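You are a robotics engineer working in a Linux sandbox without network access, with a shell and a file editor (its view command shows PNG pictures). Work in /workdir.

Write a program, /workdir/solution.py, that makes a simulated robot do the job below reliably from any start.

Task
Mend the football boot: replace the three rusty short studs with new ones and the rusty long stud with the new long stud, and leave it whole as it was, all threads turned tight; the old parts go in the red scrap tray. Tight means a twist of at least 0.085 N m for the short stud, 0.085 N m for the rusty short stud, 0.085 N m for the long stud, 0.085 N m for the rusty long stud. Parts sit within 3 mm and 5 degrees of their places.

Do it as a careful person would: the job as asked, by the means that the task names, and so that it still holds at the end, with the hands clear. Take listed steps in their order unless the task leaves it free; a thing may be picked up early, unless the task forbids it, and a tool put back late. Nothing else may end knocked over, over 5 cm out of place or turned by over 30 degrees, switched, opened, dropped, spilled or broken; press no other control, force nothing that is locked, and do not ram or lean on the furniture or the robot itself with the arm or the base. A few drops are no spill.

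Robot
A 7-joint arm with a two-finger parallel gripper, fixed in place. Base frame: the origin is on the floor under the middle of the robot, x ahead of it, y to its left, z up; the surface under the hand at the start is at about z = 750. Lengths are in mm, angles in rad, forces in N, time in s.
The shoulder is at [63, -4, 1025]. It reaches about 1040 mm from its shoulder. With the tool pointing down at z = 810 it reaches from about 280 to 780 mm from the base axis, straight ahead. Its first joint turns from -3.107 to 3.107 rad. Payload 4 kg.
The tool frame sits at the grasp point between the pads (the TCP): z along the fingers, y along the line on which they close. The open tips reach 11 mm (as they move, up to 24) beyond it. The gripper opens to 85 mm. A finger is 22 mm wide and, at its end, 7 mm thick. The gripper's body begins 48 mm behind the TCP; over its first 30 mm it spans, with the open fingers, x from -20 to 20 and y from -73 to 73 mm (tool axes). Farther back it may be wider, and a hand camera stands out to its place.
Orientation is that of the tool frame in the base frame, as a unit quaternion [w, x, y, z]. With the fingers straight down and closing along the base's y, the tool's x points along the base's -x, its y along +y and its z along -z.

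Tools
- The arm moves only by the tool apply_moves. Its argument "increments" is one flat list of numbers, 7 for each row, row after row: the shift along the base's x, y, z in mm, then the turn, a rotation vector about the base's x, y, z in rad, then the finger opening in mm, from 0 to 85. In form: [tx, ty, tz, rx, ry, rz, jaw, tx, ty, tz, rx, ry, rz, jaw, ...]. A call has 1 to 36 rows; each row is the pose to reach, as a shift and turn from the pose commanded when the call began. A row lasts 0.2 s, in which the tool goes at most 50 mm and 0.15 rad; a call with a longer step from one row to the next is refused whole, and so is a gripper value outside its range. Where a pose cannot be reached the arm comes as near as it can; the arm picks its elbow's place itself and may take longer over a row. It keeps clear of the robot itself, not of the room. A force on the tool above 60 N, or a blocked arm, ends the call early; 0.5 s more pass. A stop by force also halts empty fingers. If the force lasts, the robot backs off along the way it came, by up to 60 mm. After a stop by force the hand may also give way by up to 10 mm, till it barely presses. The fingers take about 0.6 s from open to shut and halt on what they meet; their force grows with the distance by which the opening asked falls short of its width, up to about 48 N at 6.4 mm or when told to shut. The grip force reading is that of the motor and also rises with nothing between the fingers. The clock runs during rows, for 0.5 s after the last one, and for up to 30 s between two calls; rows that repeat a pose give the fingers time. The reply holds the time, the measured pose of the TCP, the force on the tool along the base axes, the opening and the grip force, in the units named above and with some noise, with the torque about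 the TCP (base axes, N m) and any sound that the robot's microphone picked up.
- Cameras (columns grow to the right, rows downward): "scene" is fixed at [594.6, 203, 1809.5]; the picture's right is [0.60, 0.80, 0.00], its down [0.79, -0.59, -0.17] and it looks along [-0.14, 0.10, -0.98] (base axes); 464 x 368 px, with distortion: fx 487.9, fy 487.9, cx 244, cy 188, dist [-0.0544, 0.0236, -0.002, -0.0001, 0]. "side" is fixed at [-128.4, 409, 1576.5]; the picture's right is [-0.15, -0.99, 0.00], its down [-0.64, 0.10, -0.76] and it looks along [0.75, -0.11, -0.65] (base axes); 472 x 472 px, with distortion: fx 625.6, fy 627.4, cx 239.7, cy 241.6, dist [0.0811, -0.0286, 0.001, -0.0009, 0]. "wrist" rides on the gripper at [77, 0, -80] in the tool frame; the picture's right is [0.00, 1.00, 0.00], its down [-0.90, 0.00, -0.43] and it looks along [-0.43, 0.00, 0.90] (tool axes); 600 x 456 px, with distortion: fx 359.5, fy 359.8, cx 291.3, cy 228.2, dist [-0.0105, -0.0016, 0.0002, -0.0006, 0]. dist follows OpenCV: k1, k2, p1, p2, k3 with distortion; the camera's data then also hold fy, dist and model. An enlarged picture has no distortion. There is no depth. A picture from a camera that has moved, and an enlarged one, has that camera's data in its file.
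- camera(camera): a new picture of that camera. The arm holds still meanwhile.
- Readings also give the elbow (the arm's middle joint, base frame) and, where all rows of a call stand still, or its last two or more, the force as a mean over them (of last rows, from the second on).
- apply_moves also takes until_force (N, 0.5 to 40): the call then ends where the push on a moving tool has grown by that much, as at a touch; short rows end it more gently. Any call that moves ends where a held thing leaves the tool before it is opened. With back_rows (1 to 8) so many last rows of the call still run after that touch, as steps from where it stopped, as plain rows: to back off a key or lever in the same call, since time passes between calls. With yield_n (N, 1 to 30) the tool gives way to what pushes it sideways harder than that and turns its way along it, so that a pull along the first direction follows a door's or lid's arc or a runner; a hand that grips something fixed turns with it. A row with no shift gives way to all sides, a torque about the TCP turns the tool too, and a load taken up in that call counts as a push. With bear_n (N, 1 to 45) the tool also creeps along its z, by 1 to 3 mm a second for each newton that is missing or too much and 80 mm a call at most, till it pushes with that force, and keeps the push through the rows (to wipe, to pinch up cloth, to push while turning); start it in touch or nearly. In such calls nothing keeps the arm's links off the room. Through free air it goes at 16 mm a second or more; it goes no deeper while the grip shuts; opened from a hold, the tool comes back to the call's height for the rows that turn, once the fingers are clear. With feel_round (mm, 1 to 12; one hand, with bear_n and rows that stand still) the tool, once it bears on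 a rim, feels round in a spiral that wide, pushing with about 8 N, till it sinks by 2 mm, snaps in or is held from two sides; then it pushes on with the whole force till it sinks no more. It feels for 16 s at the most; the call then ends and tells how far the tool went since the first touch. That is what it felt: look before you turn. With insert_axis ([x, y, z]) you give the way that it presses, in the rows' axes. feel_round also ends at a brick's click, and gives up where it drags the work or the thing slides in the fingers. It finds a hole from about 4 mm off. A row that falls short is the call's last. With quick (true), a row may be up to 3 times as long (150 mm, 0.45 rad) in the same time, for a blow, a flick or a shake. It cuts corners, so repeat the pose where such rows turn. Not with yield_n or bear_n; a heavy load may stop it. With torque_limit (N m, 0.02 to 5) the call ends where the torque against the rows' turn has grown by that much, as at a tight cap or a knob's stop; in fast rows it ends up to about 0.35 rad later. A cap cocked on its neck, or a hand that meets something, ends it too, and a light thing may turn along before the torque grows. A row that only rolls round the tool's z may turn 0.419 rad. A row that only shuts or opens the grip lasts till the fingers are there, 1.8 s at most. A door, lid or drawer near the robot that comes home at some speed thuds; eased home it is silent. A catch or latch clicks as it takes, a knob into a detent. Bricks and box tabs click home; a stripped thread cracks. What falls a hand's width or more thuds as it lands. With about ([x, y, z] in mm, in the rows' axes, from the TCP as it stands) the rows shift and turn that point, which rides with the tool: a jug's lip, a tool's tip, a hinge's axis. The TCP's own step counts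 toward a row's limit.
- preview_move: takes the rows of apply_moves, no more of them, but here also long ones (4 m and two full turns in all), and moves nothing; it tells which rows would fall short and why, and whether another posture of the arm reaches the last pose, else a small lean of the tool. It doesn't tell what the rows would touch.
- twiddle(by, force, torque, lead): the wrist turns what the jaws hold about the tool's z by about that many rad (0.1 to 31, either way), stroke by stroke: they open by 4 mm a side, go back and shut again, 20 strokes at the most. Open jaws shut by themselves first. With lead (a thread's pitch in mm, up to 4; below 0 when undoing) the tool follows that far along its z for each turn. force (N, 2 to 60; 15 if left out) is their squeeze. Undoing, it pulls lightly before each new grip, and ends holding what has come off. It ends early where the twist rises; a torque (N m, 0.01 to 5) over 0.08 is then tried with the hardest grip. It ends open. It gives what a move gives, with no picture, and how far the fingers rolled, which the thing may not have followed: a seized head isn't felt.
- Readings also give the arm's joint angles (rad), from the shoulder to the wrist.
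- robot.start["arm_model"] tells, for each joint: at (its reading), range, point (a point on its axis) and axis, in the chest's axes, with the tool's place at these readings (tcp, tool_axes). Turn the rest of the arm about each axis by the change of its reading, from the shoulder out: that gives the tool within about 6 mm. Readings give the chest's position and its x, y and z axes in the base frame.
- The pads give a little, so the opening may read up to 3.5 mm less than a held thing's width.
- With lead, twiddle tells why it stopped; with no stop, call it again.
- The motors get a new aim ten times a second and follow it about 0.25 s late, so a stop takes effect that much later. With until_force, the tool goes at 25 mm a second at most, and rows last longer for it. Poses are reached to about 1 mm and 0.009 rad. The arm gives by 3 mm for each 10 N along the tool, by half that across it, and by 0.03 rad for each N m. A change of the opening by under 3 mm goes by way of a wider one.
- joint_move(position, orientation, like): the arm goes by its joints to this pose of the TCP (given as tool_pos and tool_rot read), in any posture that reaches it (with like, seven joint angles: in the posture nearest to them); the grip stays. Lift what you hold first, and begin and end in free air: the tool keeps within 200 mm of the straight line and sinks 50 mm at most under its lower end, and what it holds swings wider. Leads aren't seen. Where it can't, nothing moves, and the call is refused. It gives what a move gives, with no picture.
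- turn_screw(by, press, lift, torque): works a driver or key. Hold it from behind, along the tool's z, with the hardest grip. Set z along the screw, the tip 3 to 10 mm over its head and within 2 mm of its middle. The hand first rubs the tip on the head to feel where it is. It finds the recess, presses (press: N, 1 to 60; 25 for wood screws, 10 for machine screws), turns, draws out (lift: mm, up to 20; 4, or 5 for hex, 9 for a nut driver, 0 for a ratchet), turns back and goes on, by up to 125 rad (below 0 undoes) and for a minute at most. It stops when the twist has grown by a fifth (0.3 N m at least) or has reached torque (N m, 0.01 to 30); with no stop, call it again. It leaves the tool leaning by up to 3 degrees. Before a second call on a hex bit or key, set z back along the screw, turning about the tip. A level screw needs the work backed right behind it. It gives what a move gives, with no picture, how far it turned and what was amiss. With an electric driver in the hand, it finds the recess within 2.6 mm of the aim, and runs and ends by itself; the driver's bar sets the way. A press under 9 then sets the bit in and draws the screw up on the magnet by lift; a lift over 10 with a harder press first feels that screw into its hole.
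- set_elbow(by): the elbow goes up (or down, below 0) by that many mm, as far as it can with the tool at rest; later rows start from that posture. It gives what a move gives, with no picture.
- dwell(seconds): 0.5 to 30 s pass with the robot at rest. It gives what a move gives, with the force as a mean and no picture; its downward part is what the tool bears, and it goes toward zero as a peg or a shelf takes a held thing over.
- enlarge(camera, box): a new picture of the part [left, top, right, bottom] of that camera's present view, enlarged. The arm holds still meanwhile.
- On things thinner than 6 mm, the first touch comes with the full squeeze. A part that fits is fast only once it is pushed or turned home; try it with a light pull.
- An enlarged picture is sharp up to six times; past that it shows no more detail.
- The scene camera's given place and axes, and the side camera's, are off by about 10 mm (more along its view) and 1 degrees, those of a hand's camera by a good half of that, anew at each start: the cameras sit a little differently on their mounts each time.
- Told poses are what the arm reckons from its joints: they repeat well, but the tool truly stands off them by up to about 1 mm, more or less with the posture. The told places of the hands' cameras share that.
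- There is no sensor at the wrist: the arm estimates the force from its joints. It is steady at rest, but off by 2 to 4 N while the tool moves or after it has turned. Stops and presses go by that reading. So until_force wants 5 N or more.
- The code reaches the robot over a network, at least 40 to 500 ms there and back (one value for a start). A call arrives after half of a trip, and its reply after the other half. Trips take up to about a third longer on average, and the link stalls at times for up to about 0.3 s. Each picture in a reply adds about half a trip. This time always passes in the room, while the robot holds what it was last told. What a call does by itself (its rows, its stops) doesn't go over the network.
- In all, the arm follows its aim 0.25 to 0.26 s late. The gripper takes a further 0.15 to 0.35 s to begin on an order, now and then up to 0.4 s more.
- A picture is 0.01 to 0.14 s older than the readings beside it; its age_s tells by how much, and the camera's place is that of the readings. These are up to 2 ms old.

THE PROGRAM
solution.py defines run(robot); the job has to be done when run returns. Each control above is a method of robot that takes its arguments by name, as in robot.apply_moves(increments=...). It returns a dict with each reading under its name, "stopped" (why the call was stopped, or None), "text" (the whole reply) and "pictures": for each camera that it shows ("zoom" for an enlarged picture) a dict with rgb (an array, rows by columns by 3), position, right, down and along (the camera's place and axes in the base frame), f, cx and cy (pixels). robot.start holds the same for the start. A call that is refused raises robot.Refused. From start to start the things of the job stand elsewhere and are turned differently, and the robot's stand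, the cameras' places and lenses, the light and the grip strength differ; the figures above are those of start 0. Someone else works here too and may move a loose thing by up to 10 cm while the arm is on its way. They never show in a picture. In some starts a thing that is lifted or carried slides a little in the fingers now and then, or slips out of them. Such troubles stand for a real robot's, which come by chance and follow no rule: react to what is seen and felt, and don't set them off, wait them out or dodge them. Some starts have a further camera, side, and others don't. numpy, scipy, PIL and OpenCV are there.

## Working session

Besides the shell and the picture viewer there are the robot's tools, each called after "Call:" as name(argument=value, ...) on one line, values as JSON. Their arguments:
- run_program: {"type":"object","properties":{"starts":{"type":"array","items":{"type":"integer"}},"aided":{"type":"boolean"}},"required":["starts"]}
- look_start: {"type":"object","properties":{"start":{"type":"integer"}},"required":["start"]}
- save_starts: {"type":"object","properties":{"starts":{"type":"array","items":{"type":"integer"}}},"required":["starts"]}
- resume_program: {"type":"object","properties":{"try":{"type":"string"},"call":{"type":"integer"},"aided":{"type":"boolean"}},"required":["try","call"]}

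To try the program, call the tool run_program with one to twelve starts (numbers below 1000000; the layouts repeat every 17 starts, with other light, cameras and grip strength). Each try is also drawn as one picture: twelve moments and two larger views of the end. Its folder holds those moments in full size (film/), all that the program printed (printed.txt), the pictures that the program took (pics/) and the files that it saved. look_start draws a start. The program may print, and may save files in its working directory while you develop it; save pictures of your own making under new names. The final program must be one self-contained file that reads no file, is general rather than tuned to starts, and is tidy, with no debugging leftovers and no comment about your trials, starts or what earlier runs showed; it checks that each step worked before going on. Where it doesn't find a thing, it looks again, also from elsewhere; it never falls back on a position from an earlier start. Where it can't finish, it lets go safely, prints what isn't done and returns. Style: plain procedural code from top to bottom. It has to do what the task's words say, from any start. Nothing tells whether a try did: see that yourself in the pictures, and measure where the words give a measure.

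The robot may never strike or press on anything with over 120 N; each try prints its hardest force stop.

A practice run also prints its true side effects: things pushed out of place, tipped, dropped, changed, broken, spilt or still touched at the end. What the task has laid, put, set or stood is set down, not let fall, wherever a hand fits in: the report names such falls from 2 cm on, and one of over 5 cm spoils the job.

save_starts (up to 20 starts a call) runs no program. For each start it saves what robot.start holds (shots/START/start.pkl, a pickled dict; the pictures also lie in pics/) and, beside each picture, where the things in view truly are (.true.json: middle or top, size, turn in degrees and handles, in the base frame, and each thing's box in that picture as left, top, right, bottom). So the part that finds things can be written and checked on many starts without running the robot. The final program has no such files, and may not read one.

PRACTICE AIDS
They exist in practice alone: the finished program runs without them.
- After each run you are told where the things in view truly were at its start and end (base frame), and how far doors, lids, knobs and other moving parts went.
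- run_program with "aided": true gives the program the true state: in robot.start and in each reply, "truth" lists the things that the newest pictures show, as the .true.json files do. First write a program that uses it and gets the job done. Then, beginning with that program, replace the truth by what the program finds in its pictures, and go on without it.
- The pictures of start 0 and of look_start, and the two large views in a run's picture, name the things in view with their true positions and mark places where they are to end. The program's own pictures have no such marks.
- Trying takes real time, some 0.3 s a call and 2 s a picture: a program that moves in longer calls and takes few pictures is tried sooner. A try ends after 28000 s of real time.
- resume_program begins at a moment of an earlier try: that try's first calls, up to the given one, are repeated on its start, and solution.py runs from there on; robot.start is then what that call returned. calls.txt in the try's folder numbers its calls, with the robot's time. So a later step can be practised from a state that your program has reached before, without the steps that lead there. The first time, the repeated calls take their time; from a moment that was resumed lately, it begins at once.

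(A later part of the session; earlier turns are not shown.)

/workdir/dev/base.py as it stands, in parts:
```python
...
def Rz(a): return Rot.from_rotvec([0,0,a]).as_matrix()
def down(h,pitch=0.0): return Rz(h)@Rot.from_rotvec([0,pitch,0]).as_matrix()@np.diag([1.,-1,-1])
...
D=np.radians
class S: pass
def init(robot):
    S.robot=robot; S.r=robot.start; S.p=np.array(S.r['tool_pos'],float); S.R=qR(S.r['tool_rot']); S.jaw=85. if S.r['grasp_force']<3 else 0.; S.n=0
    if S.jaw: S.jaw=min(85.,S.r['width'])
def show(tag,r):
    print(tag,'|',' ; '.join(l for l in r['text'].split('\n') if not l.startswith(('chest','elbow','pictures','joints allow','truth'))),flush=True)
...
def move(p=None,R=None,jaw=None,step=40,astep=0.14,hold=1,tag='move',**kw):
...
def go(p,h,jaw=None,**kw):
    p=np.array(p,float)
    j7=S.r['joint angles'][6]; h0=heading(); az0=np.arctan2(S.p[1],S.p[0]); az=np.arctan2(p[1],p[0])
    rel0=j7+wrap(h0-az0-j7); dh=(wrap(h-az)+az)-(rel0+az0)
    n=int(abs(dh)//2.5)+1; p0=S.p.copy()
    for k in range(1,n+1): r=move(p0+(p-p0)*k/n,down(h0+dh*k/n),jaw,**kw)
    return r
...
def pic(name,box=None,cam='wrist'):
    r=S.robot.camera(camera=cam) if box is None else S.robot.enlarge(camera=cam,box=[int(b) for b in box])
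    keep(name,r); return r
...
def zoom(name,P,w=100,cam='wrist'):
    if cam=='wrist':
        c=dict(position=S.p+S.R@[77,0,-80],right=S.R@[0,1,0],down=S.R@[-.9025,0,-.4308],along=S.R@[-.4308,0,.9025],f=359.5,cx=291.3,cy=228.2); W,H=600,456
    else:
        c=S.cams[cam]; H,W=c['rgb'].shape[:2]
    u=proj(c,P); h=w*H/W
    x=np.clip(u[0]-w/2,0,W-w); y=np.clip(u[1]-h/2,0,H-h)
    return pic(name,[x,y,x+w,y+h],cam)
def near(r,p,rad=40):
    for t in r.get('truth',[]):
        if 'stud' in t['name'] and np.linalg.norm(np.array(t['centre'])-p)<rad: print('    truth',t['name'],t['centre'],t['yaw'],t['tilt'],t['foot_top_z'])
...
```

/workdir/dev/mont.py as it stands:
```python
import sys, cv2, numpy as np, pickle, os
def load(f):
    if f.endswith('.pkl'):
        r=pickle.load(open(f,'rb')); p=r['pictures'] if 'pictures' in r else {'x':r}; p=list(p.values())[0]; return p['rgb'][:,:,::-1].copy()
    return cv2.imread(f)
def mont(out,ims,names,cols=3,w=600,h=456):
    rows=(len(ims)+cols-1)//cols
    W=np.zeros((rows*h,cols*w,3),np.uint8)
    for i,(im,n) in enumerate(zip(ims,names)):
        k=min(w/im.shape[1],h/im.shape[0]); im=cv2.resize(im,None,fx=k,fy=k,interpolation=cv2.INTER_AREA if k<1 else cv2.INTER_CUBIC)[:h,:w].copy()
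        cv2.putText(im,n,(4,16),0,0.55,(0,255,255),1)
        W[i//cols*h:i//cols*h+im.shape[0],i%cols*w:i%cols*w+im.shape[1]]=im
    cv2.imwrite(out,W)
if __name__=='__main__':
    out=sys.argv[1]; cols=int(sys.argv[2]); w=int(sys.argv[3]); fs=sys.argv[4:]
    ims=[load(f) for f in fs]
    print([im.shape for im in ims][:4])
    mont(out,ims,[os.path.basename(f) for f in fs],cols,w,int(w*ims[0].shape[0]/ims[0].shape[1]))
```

```bash
cd /workdir; ls runs dev; tail -4 runs/005_start2/calls.txt; cat > dev/e4.py <<'E'
def run(robot):
    init(robot); S.jaw=0
    H=np.array([555,-88,913.])
    move([555,-88,1000],jaw=0); 
    go([582,-205,1000],D(-90))
    zoom('held',S.p+[0,0,-20],200)
    go([582,-205,790],D(-90)); zoom('held2',S.p+[0,0,-20],200)
    move([582,-205,780],step=2,until_force=6); 
    move(jaw=28,hold=2); r=pic('tray'); near(r,np.array([582,-205,760]))
    move([582,-205,1000])
    go([555,-88,960],D(-90)); zoom('hole1',H,100)
    go([555,-50,1000],D(-90)); zoom('hole2',H,100)
    go([470,150,1000],D(-90),jaw=32)
    go([513,152,1000],D(119))
    go([513,152,830],D(119)); zoom('l1',[513,152,761],100)
    move([513,152,782]); r=zoom('l2',[513,152,761],150); near(r,np.array([513,152,761]))
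    move(jaw=20,hold=0); move(jaw=0,hold=1); r=zoom('l3',[513,152,761],150); near(r,np.array([513,152,761]))
    move([513,152,1000]); r=zoom('l4',S.p+[0,0,-20],150); near(r,S.p)
    go([555,-88,960],D(90)); r=zoom('l5',H,150); near(r,S.p)
    move([555,-88,948]); r=zoom('l6',H,150); near(r,S.p)
    show('dwell',robot.dwell(seconds=0.5))
    move([555,-88,941],step=0.5,until_force=5); r=zoom('l7',H,150); near(r,S.p)
E
cat dev/base.py dev/e4.py > solution.py
```

```text
dev:
base.py
e1.py
e2.py
e3.py
mont.py

runs:
002_start11
003_start0
004_start2
005_start2
44 253.7 s apply_moves
45 255.1 s apply_moves
46 274.3 s twiddle
47 274.6 s enlarge
```

Call:
resume_program(try="runs/005_start2", call=47, aided=true)

```text
start 2: the program ran to its end; ended at 330 s after 34 calls; force stops 1, the hardest at 66 N; side effects: none; picture: runs/006_start2/film.png
truly, at the start (base frame, mm): short stud middle [513.0, 152.0, 761.0], turned 89.0 degrees; short stud middle [559.0, 233.0, 775.0], turned -90.0 degrees; short stud middle [549.0, -36.0, 918.0], turned 0.0 degrees; short stud middle [589.0, 195.0, 775.0], turned -90.0 degrees; long stud middle [619.0, 233.0, 778.0], turned -90.0 degrees; long stud middle [599.0, 94.0, 922.0], turned 0.0 degrees; rusty short stud middle [555.0, -88.0, 918.0], turned 0.0 degrees; rusty short stud middle [601.0, -88.0, 918.0], turned 0.0 degrees; rusty short stud middle [607.0, -36.0, 918.0], turned 0.0 degrees; rusty long stud middle [556.0, 94.0, 922.0], turned 0.0 degrees; scrap tray top [582.0, -205.0, 754.0], turned -90.0 degrees
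truly, at the end (base frame, mm): short stud middle [513.0, 152.0, 761.0], turned 89.0 degrees; short stud middle [559.0, 233.0, 775.0], turned -90.0 degrees; short stud middle [549.0, -36.0, 918.0], turned 0.0 degrees; short stud middle [589.0, 195.0, 775.0], turned -90.0 degrees; long stud middle [619.0, 233.0, 778.0], turned -90.0 degrees; long stud middle [599.0, 94.0, 922.0], turned 0.0 degrees; rusty short stud middle [601.0, -88.0, 918.0], turned 0.0 degrees; rusty short stud middle [607.0, -36.0, 918.0], turned 0.0 degrees; rusty long stud middle [556.0, 94.0, 922.0], turned 0.0 degrees; scrap tray top [582.0, -205.0, 754.0], turned -90.0 degrees; conditioner bottle pump middle [690.0, -119.0, 897.0], slid to -0.0 (shut 0.0, open 11.0); conditioner bottle middle [688.0, -118.0, 813.0], turned 110.0 degrees; lid middle [687.0, -31.0, 811.0], turned 90.0 degrees; lid middle [746.0, -153.0, 921.0], turned 78.0 degrees; lid middle [689.0, 9.0, 811.0], turned 90.0 degrees; lid middle [695.0, -202.0, 819.0], turned 90.0 degrees
truly, parts that move: conditioner bottle pump slides from 0 (shut) to 11 (open) mm: -0 at the start, -0 to -0 on the way, -0 at the end; white foam cleaner bottle pump slides from 0 (shut) to 11 (open) mm: -0 at the start, -0 to -0 on the way, -0 at the end; water mister trigger turns from 0 (shut) to 22 (open) degrees: -0 at the start, -0 to -0 on the way, -0 at the end; amber soap bottle pump slides from 0 (shut) to 11 (open) mm: -0 at the start, -0 to -0 on the way, -0 at the end
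, 1.098, 1.098, 0.82] ; stops so far: 1, the hardest at 66 N ; stopped in row 3: the force on the tool passed its limit at 66 N (the readings are from after the stop); the commanded pose is now the measured one
    truth short stud [513.0, 152.0, 761.0] 89.0 0 [750.0, 772.0]
move | t: 315.1 ; tool_pos: [521.4, 149.9, 817.9] ; tool_rot: [0.047, 0.514, 0.856, 0.005] ; wrist_force: [0.8, 1.0, 2.3] ; mean force: [0.51, 1.13, 2.01] ; torque: [-0.23, 0.07, 0.03] ; width: 19.6 ; grasp_force: 0.1 ; joint angles: [-0.265, 0.976, -1.105, 1.737, 1.089, 1.101, 0.833] ; stops so far: 1, the hardest at 66 N
move | t: 316.7 ; tool_pos: [521.5, 150.3, 818.0] ; tool_rot: [0.047, 0.514, 0.856, 0.007] ; wrist_force: [0.9, 1.5, 2.9] ; mean force: [0.82, 1.47, 2.85] ; torque: [-0.37, 0.11, 0.03] ; width: 0.0 ; grasp_force: 41.8 ; joint angles: [-0.269, 0.974, -1.107, 1.738, 1.091, 1.096, 0.834] ; stops so far: 1, the hardest at 66 N
    truth short stud [513.0, 152.0, 761.0] 89.0 0 [750.0, 772.0]
move | t: 319.1 ; tool_pos: [512.5, 152.2, 999.7] ; tool_rot: [0.044, 0.515, 0.856, 0.006] ; wrist_force: [0.7, 1.6, -0.5] ; torque: [-0.23, 0.04, 0.08] ; width: 0.0 ; grasp_force: 41.3 ; joint angles: [-0.339, 0.749, -1.328, 1.492, 0.815, 1.45, 1.049] ; stops so far: 1, the hardest at 66 N
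move | t: 322.1 ; tool_pos: [554.8, -88.8, 959.6] ; tool_rot: [-0.008, 0.706, 0.708, 0.006] ; wrist_force: [-0.4, 1.2, -1.0] ; torque: [-0.11, -0.17, -0.06] ; width: 0.0 ; grasp_force: 42.0 ; joint angles: [-0.792, 0.862, -1.251, 1.398, 0.796, 1.442, 1.138] ; stops so far: 1, the hardest at 66 N
move | t: 323.8 ; tool_pos: [554.7, -87.7, 947.2] ; tool_rot: [-0.007, 0.706, 0.708, 0.005] ; wrist_force: [0.5, -0.3, -0.3] ; torque: [0.16, 0.05, -0.04] ; width: 0.0 ; grasp_force: 41.7 ; joint angles: [-0.789, 0.874, -1.239, 1.421, 0.806, 1.414, 1.126] ; stops so far: 1, the hardest at 66 N
dwell | t: 325.4 ; tool_pos: [554.7, -87.7, 947.4] ; tool_rot: [-0.007, 0.706, 0.708, 0.005] ; wrist_force: [0.8, -0.5, -0.6] ; mean force: [0.63, -0.39, -0.64] ; torque: [0.15, 0.06, -0.03] ; width: 0.0 ; grasp_force: 42.4 ; joint angles: [-0.791, 0.874, -1.241, 1.421, 0.805, 1.414, 1.127] ; stops so far: 1, the hardest at 66 N
move | t: 329.1 ; tool_pos: [555.0, -88.1, 940.4] ; tool_rot: [-0.007, 0.706, 0.708, 0.005] ; wrist_force: [-0.9, 0.7, -0.2] ; torque: [-0.11, -0.11, 0.08] ; width: 0.0 ; grasp_force: 41.9 ; joint angles: [-0.791, 0.881, -1.232, 1.433, 0.812, 1.4, 1.122] ; stops so far: 1, the hardest at 66 N
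```

```bash
cd /workdir; cd runs/006*; cat printed.txt | sed -e 's/; tool_rot[^;]*//' -e 's/; torque[^;]*//' | cut -c1-300; python3 ../../dev/mont.py ../../my/m.png 4 450 held.pkl held2.pkl tray.pkl hole1.pkl hole2.pkl l1.pkl l2.pkl l3.pkl l4.pkl l5.pkl l6.pkl l7.pkl
```

```text
move | t: 276.1 ; tool_pos: [555.2, -88.2, 1000.5] ; wrist_force: [3.4, 3.6, 0.4] ; width: 16.0 ; grasp_force: 51.7 ; joint angles: [-0.798, 0.956, -1.518, 1.321, 0.963, 1.674, 2.922]
move | t: 279.6 ; tool_pos: [564.4, -126.4, 1000.5] ; wrist_force: [0.3, -0.4, -0.3] ; width: 16.0 ; grasp_force: 51.7 ; joint angles: [-0.792, 0.808, -1.185, 1.255, 0.735, 1.525, 1.501]
move | t: 283.0 ; tool_pos: [573.3, -165.3, 1000.5] ; wrist_force: [-1.0, -0.8, -1.3] ; width: 16.0 ; grasp_force: 51.7 ; joint angles: [-0.695, 0.703, -0.78, 1.178, 0.478, 1.44, 0.087]
move | t: 286.4 ; tool_pos: [581.8, -205.0, 999.6] ; wrist_force: [0.3, 0.4, -0.7] ; width: 16.0 ; grasp_force: 52.2 ; joint angles: [-0.564, 0.674, -0.386, 1.091, 0.241, 1.421, -1.351]
move | t: 288.9 ; tool_pos: [582.1, -204.2, 790.0] ; wrist_force: [0.1, -0.6, -0.2] ; width: 16.0 ; grasp_force: 52.8 ; joint angles: [-0.545, 0.888, -0.312, 1.393, 0.307, 0.909, -1.417]
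move | t: 291.2 ; tool_pos: [582.5, -204.6, 786.2] ; wrist_force: [-0.6, 0.2, 0.5] ; width: 16.0 ; grasp_force: 51.9 ; joint angles: [-0.541, 0.895, -0.307, 1.393, 0.305, 0.902, -1.415] ; stopped in row 5: the force on the tool changed by as much as was asked; the commanded pose now lies on the row'
move | t: 293.0 ; tool_pos: [582.5, -204.6, 786.2] ; wrist_force: [-0.3, -0.1, 0.0] ; mean force: [-0.35, 0.07, 0.26] ; width: 28.8 ; grasp_force: 0.0 ; joint angles: [-0.543, 0.895, -0.307, 1.393, 0.305, 0.902, -1.415]
    truth rusty short stud [582.0, -205.0, 765.0] 1.0 0 [754.0, 776.0]
move | t: 295.6 ; tool_pos: [581.2, -205.6, 1000.3] ; wrist_force: [0.8, 0.9, -0.3] ; width: 28.8 ; grasp_force: 0.1 ; joint angles: [-0.548, 0.667, -0.347, 1.093, 0.215, 1.417, -1.332]
move | t: 297.3 ; tool_pos: [554.0, -88.3, 960.2] ; wrist_force: [-0.1, 0.0, 0.1] ; width: 28.8 ; grasp_force: 0.1 ; joint angles: [-0.407, 0.559, -0.375, 1.424, 0.209, 1.199, -1.56]
move | t: 299.1 ; tool_pos: [554.8, -50.3, 1000.3] ; wrist_force: [-0.7, 0.8, 0.1] ; width: 28.8 ; grasp_force: 0.0 ; joint angles: [-0.333, 0.515, -0.379, 1.36, 0.19, 1.302, -1.62]
move | t: 301.7 ; tool_pos: [469.6, 150.0, 1000.3] ; wrist_force: [-0.1, 0.8, 1.1] ; width: 31.6 ; grasp_force: 0.0 ; joint angles: [0.016, 0.387, -0.473, 1.576, 0.183, 1.223, -2.089]
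move | t: 305.5 ; tool_pos: [491.0, 151.2, 1000.0] ; wrist_force: [-1.1, -0.9, -1.4] ; width: 31.6 ; grasp_force: 0.1 ; joint angles: [-0.213, 0.543, -0.888, 1.492, 0.426, 1.314, -0.463]
move | t: 309.3 ; tool_pos: [512.9, 152.0, 1000.4] ; wrist_force: [-0.1, 1.8, 1.2] ; width: 31.6 ; grasp_force: 0.0 ; joint angles: [-0.333, 0.791, -1.325, 1.417, 0.768, 1.51, 1.121]
move | t: 311.4 ; tool_pos: [512.1, 151.6, 830.1] ; wrist_force: [-0.9, 0.5, 0.1] ; width: 31.6 ; grasp_force: 0.0 ; joint angles: [-0.3, 0.995, -1.157, 1.679, 0.993, 1.169, 0.942]
move | t: 313.2 ; tool_pos: [521.0, 150.1, 817.8] ; wrist_force: [-0.2, 0.6, 0.3] ; width: 31.6 ; grasp_force: 0.0 ; joint angles: [-0.258, 0.97, -1.1, 1.742, 1.098, 1.098, 0.82] ; stops so far: 1, the hardest at 66 N ; stopped in row 3: the force on the tool passed its limit at 66 N (the readings a
    truth short stud [513.0, 152.0, 761.0] 89.0 0 [750.0, 772.0]
move | t: 315.1 ; tool_pos: [521.4, 149.9, 817.9] ; wrist_force: [0.8, 1.0, 2.3] ; mean force: [0.51, 1.13, 2.01] ; width: 19.6 ; grasp_force: 0.1 ; joint angles: [-0.265, 0.976, -1.105, 1.737, 1.089, 1.101, 0.833] ; stops so far: 1, the hardest at 66 N
move | t: 316.7 ; tool_pos: [521.5, 150.3, 818.0] ; wrist_force: [0.9, 1.5, 2.9] ; mean force: [0.82, 1.47, 2.85] ; width: 0.0 ; grasp_force: 41.8 ; joint angles: [-0.269, 0.974, -1.107, 1.738, 1.091, 1.096, 0.834] ; stops so far: 1, the hardest at 66 N
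    truth short stud [513.0, 152.0, 761.0] 89.0 0 [750.0, 772.0]
move | t: 319.1 ; tool_pos: [512.5, 152.2, 999.7] ; wrist_force: [0.7, 1.6, -0.5] ; width: 0.0 ; grasp_force: 41.3 ; joint angles: [-0.339, 0.749, -1.328, 1.492, 0.815, 1.45, 1.049] ; stops so far: 1, the hardest at 66 N
move | t: 322.1 ; tool_pos: [554.8, -88.8, 959.6] ; wrist_force: [-0.4, 1.2, -1.0] ; width: 0.0 ; grasp_force: 42.0 ; joint angles: [-0.792, 0.862, -1.251, 1.398, 0.796, 1.442, 1.138] ; stops so far: 1, the hardest at 66 N
move | t: 323.8 ; tool_pos: [554.7, -87.7, 947.2] ; wrist_force: [0.5, -0.3, -0.3] ; width: 0.0 ; grasp_force: 41.7 ; joint angles: [-0.789, 0.874, -1.239, 1.421, 0.806, 1.414, 1.126] ; stops so far: 1, the hardest at 66 N
dwell | t: 325.4 ; tool_pos: [554.7, -87.7, 947.4] ; wrist_force: [0.8, -0.5, -0.6] ; mean force: [0.63, -0.39, -0.64] ; width: 0.0 ; grasp_force: 42.4 ; joint angles: [-0.791, 0.874, -1.241, 1.421, 0.805, 1.414, 1.127] ; stops so far: 1, the hardest at 66 N
move | t: 329.1 ; tool_pos: [555.0, -88.1, 940.4] ; wrist_force: [-0.9, 0.7, -0.2] ; width: 0.0 ; grasp_force: 41.9 ; joint angles: [-0.791, 0.881, -1.232, 1.433, 0.812, 1.4, 1.122] ; stops so far: 1, the hardest at 66 N
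[(453, 600, 3), (453, 600, 3), (456, 600, 3), (453, 600, 3)]
```

View /workdir/my/m.png

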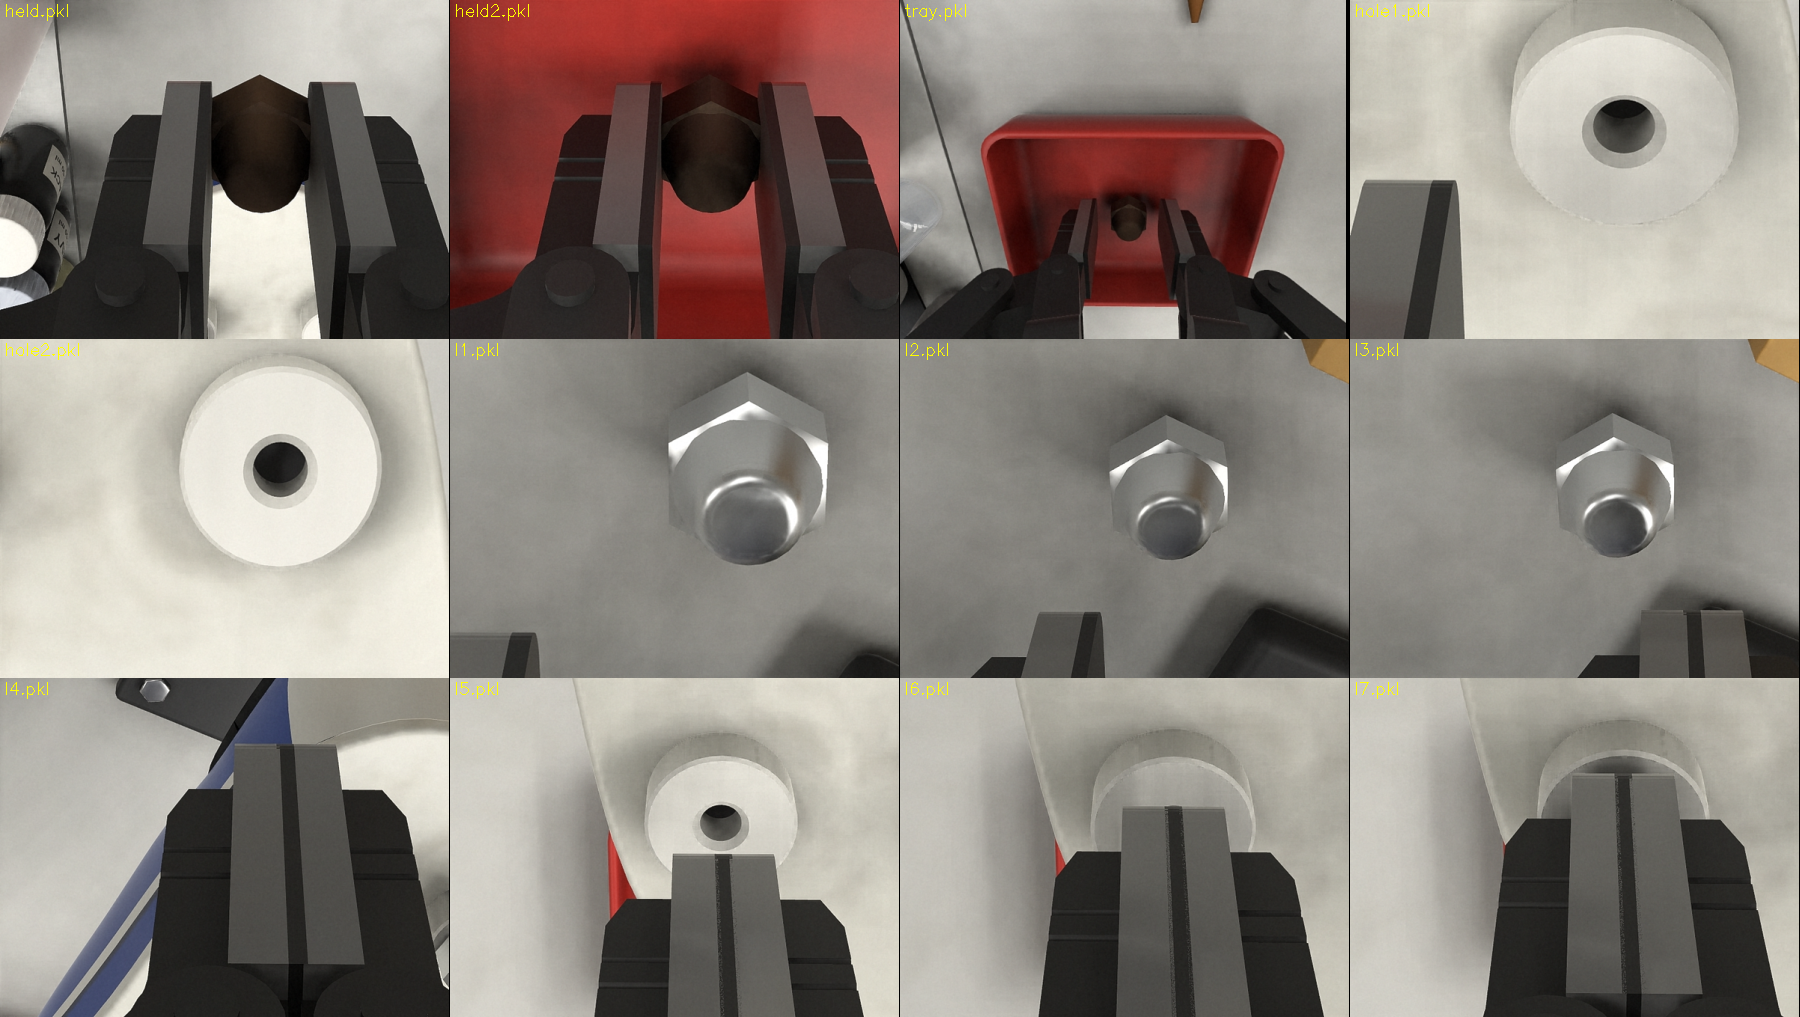

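```bash
cd /workdir; python3 - <<'E'
import json,glob
seen={}
import numpy as np
for s in range(17):
    th=[]
    for f in glob.glob(f'shots/{s}/pics/*.true.json'): th+=json.load(open(f))['things']
    rl=[t for t in th if t['name']=='rusty long stud'][0]; a=np.radians(rl['yaw']); R=np.array([[np.cos(a),np.sin(a)],[-np.sin(a),np.cos(a)]])
    for t in th:
        if 'stud' in t['name'] and 'rack' not in t['name']: continue
        if t['name'] in('scrap tray',): continue
        c=np.array(t.get('centre')); q=R@(c[:2]-rl['centre'][:2])
        seen.setdefault(t['name'],set()).add((round(q[0]),round(q[1]),c[2],tuple(t.get('size',[])),str(t.get('foot_top_z'))))
for k,v in seen.items(): print(k,sorted(v)[:4])
E
cat > dev/e5.py <<'E'
def things(name): return [t for t in S.T if t['name']==name]
def look_from(P,h,z):
    # TCP place at height z so that P is near the middle of the picture
    d=z+80-P[2]; off=77-d*0.33
    return [P[0]-off*np.cos(h),P[1]-off*np.sin(h),z]
def run(robot):
    init(robot); S.cams=robot.start['pictures']; S.T=robot.start['truth']
    if abs(S.p[0]-298.3)<1: return geometry(robot)
    rl=things('rusty long stud')[0]; a=D(rl['yaw']); B=lambda x,y,z: np.array(rl['centre'])*[1,1,0]+Rz(a)@[x,y,z]
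    go(B(-120,-60,1050),a+D(90))
    for j in (85,50,20):
        move(jaw=j,hold=3); pic('fing%d'%j,[120,250,480,456] if j>20 else [180,250,400,420]); 
    move(jaw=85)
    pic('o0')
    for i,hh in enumerate((135,45,-45,-135)):
        go(look_from(B(22,-90,907),a+D(hh),1080),a+D(hh)); pic('b%d'%i)
        zoom('bz%d'%i,B(22,-90,907),330)
    for i,t in enumerate(S.T):
        if 'stud' not in t['name'] or 'rack' in t['name']: continue
        if t['centre'][2]>900 and i%2: continue
        h=a+D([-120,-60,100][i%3]) if t['centre'][2]>900 else a+D([-150,150][i%2])
        go(look_from(t['centre'],h,990),h); zoom('st%d'%i,t['centre'],100)
        if t['centre'][2]<900: pic('sw%d'%i)
    go(look_from(things('scrap tray')[0]['top'],a+D(140),1000),a+D(140)); pic('tray')
def geometry(robot):
    go([400,40,1150],D(0),jaw=26)
    move([620,40,1120],down(0,-np.pi/2)); zoom('g0',[520,40,1120],220,'scene'); zoom('g0s',[520,40,1120],200,'side')
    R=S.R.copy()
    move(R=R@Rz(D(90))); zoom('g1',[520,40,1120],220,'scene')
    move(R=R@Rz(D(-90))); zoom('g2',[520,40,1120],220,'scene')
    move(R=R)
    move([400,40,1100],down(0))
    go([400,200,1000],D(150),jaw=85)
    move([380,200,900],down(D(180),D(40))); pic('e0')
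    move([380,120,880]); pic('e1')
    move([380,290,880]); pic('e2')
    move([380,-40,880]); pic('e3')
    move([380,200,1050],down(D(180)))
    zoom('e4',[590,200,850],200,'side'); zoom('e5',[590,200,850],200,'scene')
E
cat dev/base.py dev/e5.py > solution.py
```

```text
water mister trigger [(28, 189, np.float64(915.0), (), 'None'), (28, 190, np.float64(915.0), (), 'None'), (29, 189, np.float64(915.0), (), 'None')]
amber soap bottle pump [(131, 136, np.float64(907.0), (), 'None'), (132, 136, np.float64(907.0), (), 'None')]
white water mister [(28, 215, np.float64(854.0), (84.0, 62.0, 208.0), '[750.0, 958.0]'), (29, 215, np.float64(854.0), (84.0, 62.0, 208.0), '[750.0, 958.0]')]
lid [(166, 77, np.float64(901.0), (53.0, 52.0, 30.0), '[886.0, 916.0]'), (167, 78, np.float64(901.0), (53.0, 52.0, 30.0), '[886.0, 916.0]')]
stud rack [(18, 96, np.float64(760.0), (68.0, 112.0, 20.0), '[750.0, 770.0]'), (25, 112, np.float64(760.0), (68.0, 112.0, 20.0), '[750.0, 770.0]')]
red scrap tray [(-112, -95, np.float64(764.0), (90.0, 110.0, 28.0), '[750.0, 778.0]'), (-101, -110, np.float64(764.0), (90.0, 110.0, 28.0), '[750.0, 778.0]'), (-98, -196, np.float64(764.0), (90.0, 110.0, 28.0), '[750.0, 778.0]'), (-93, -163, np.float64(764.0), (90.0, 110.0, 28.0), '[750.0, 778.0]')]
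conditioner bottle pump [(133, -213, np.float64(897.0), (), 'None'), (134, -213, np.float64(897.0), (), 'None')]
white foam cleaner bottle pump [(164, -340, np.float64(947.0), (), 'None')]
```

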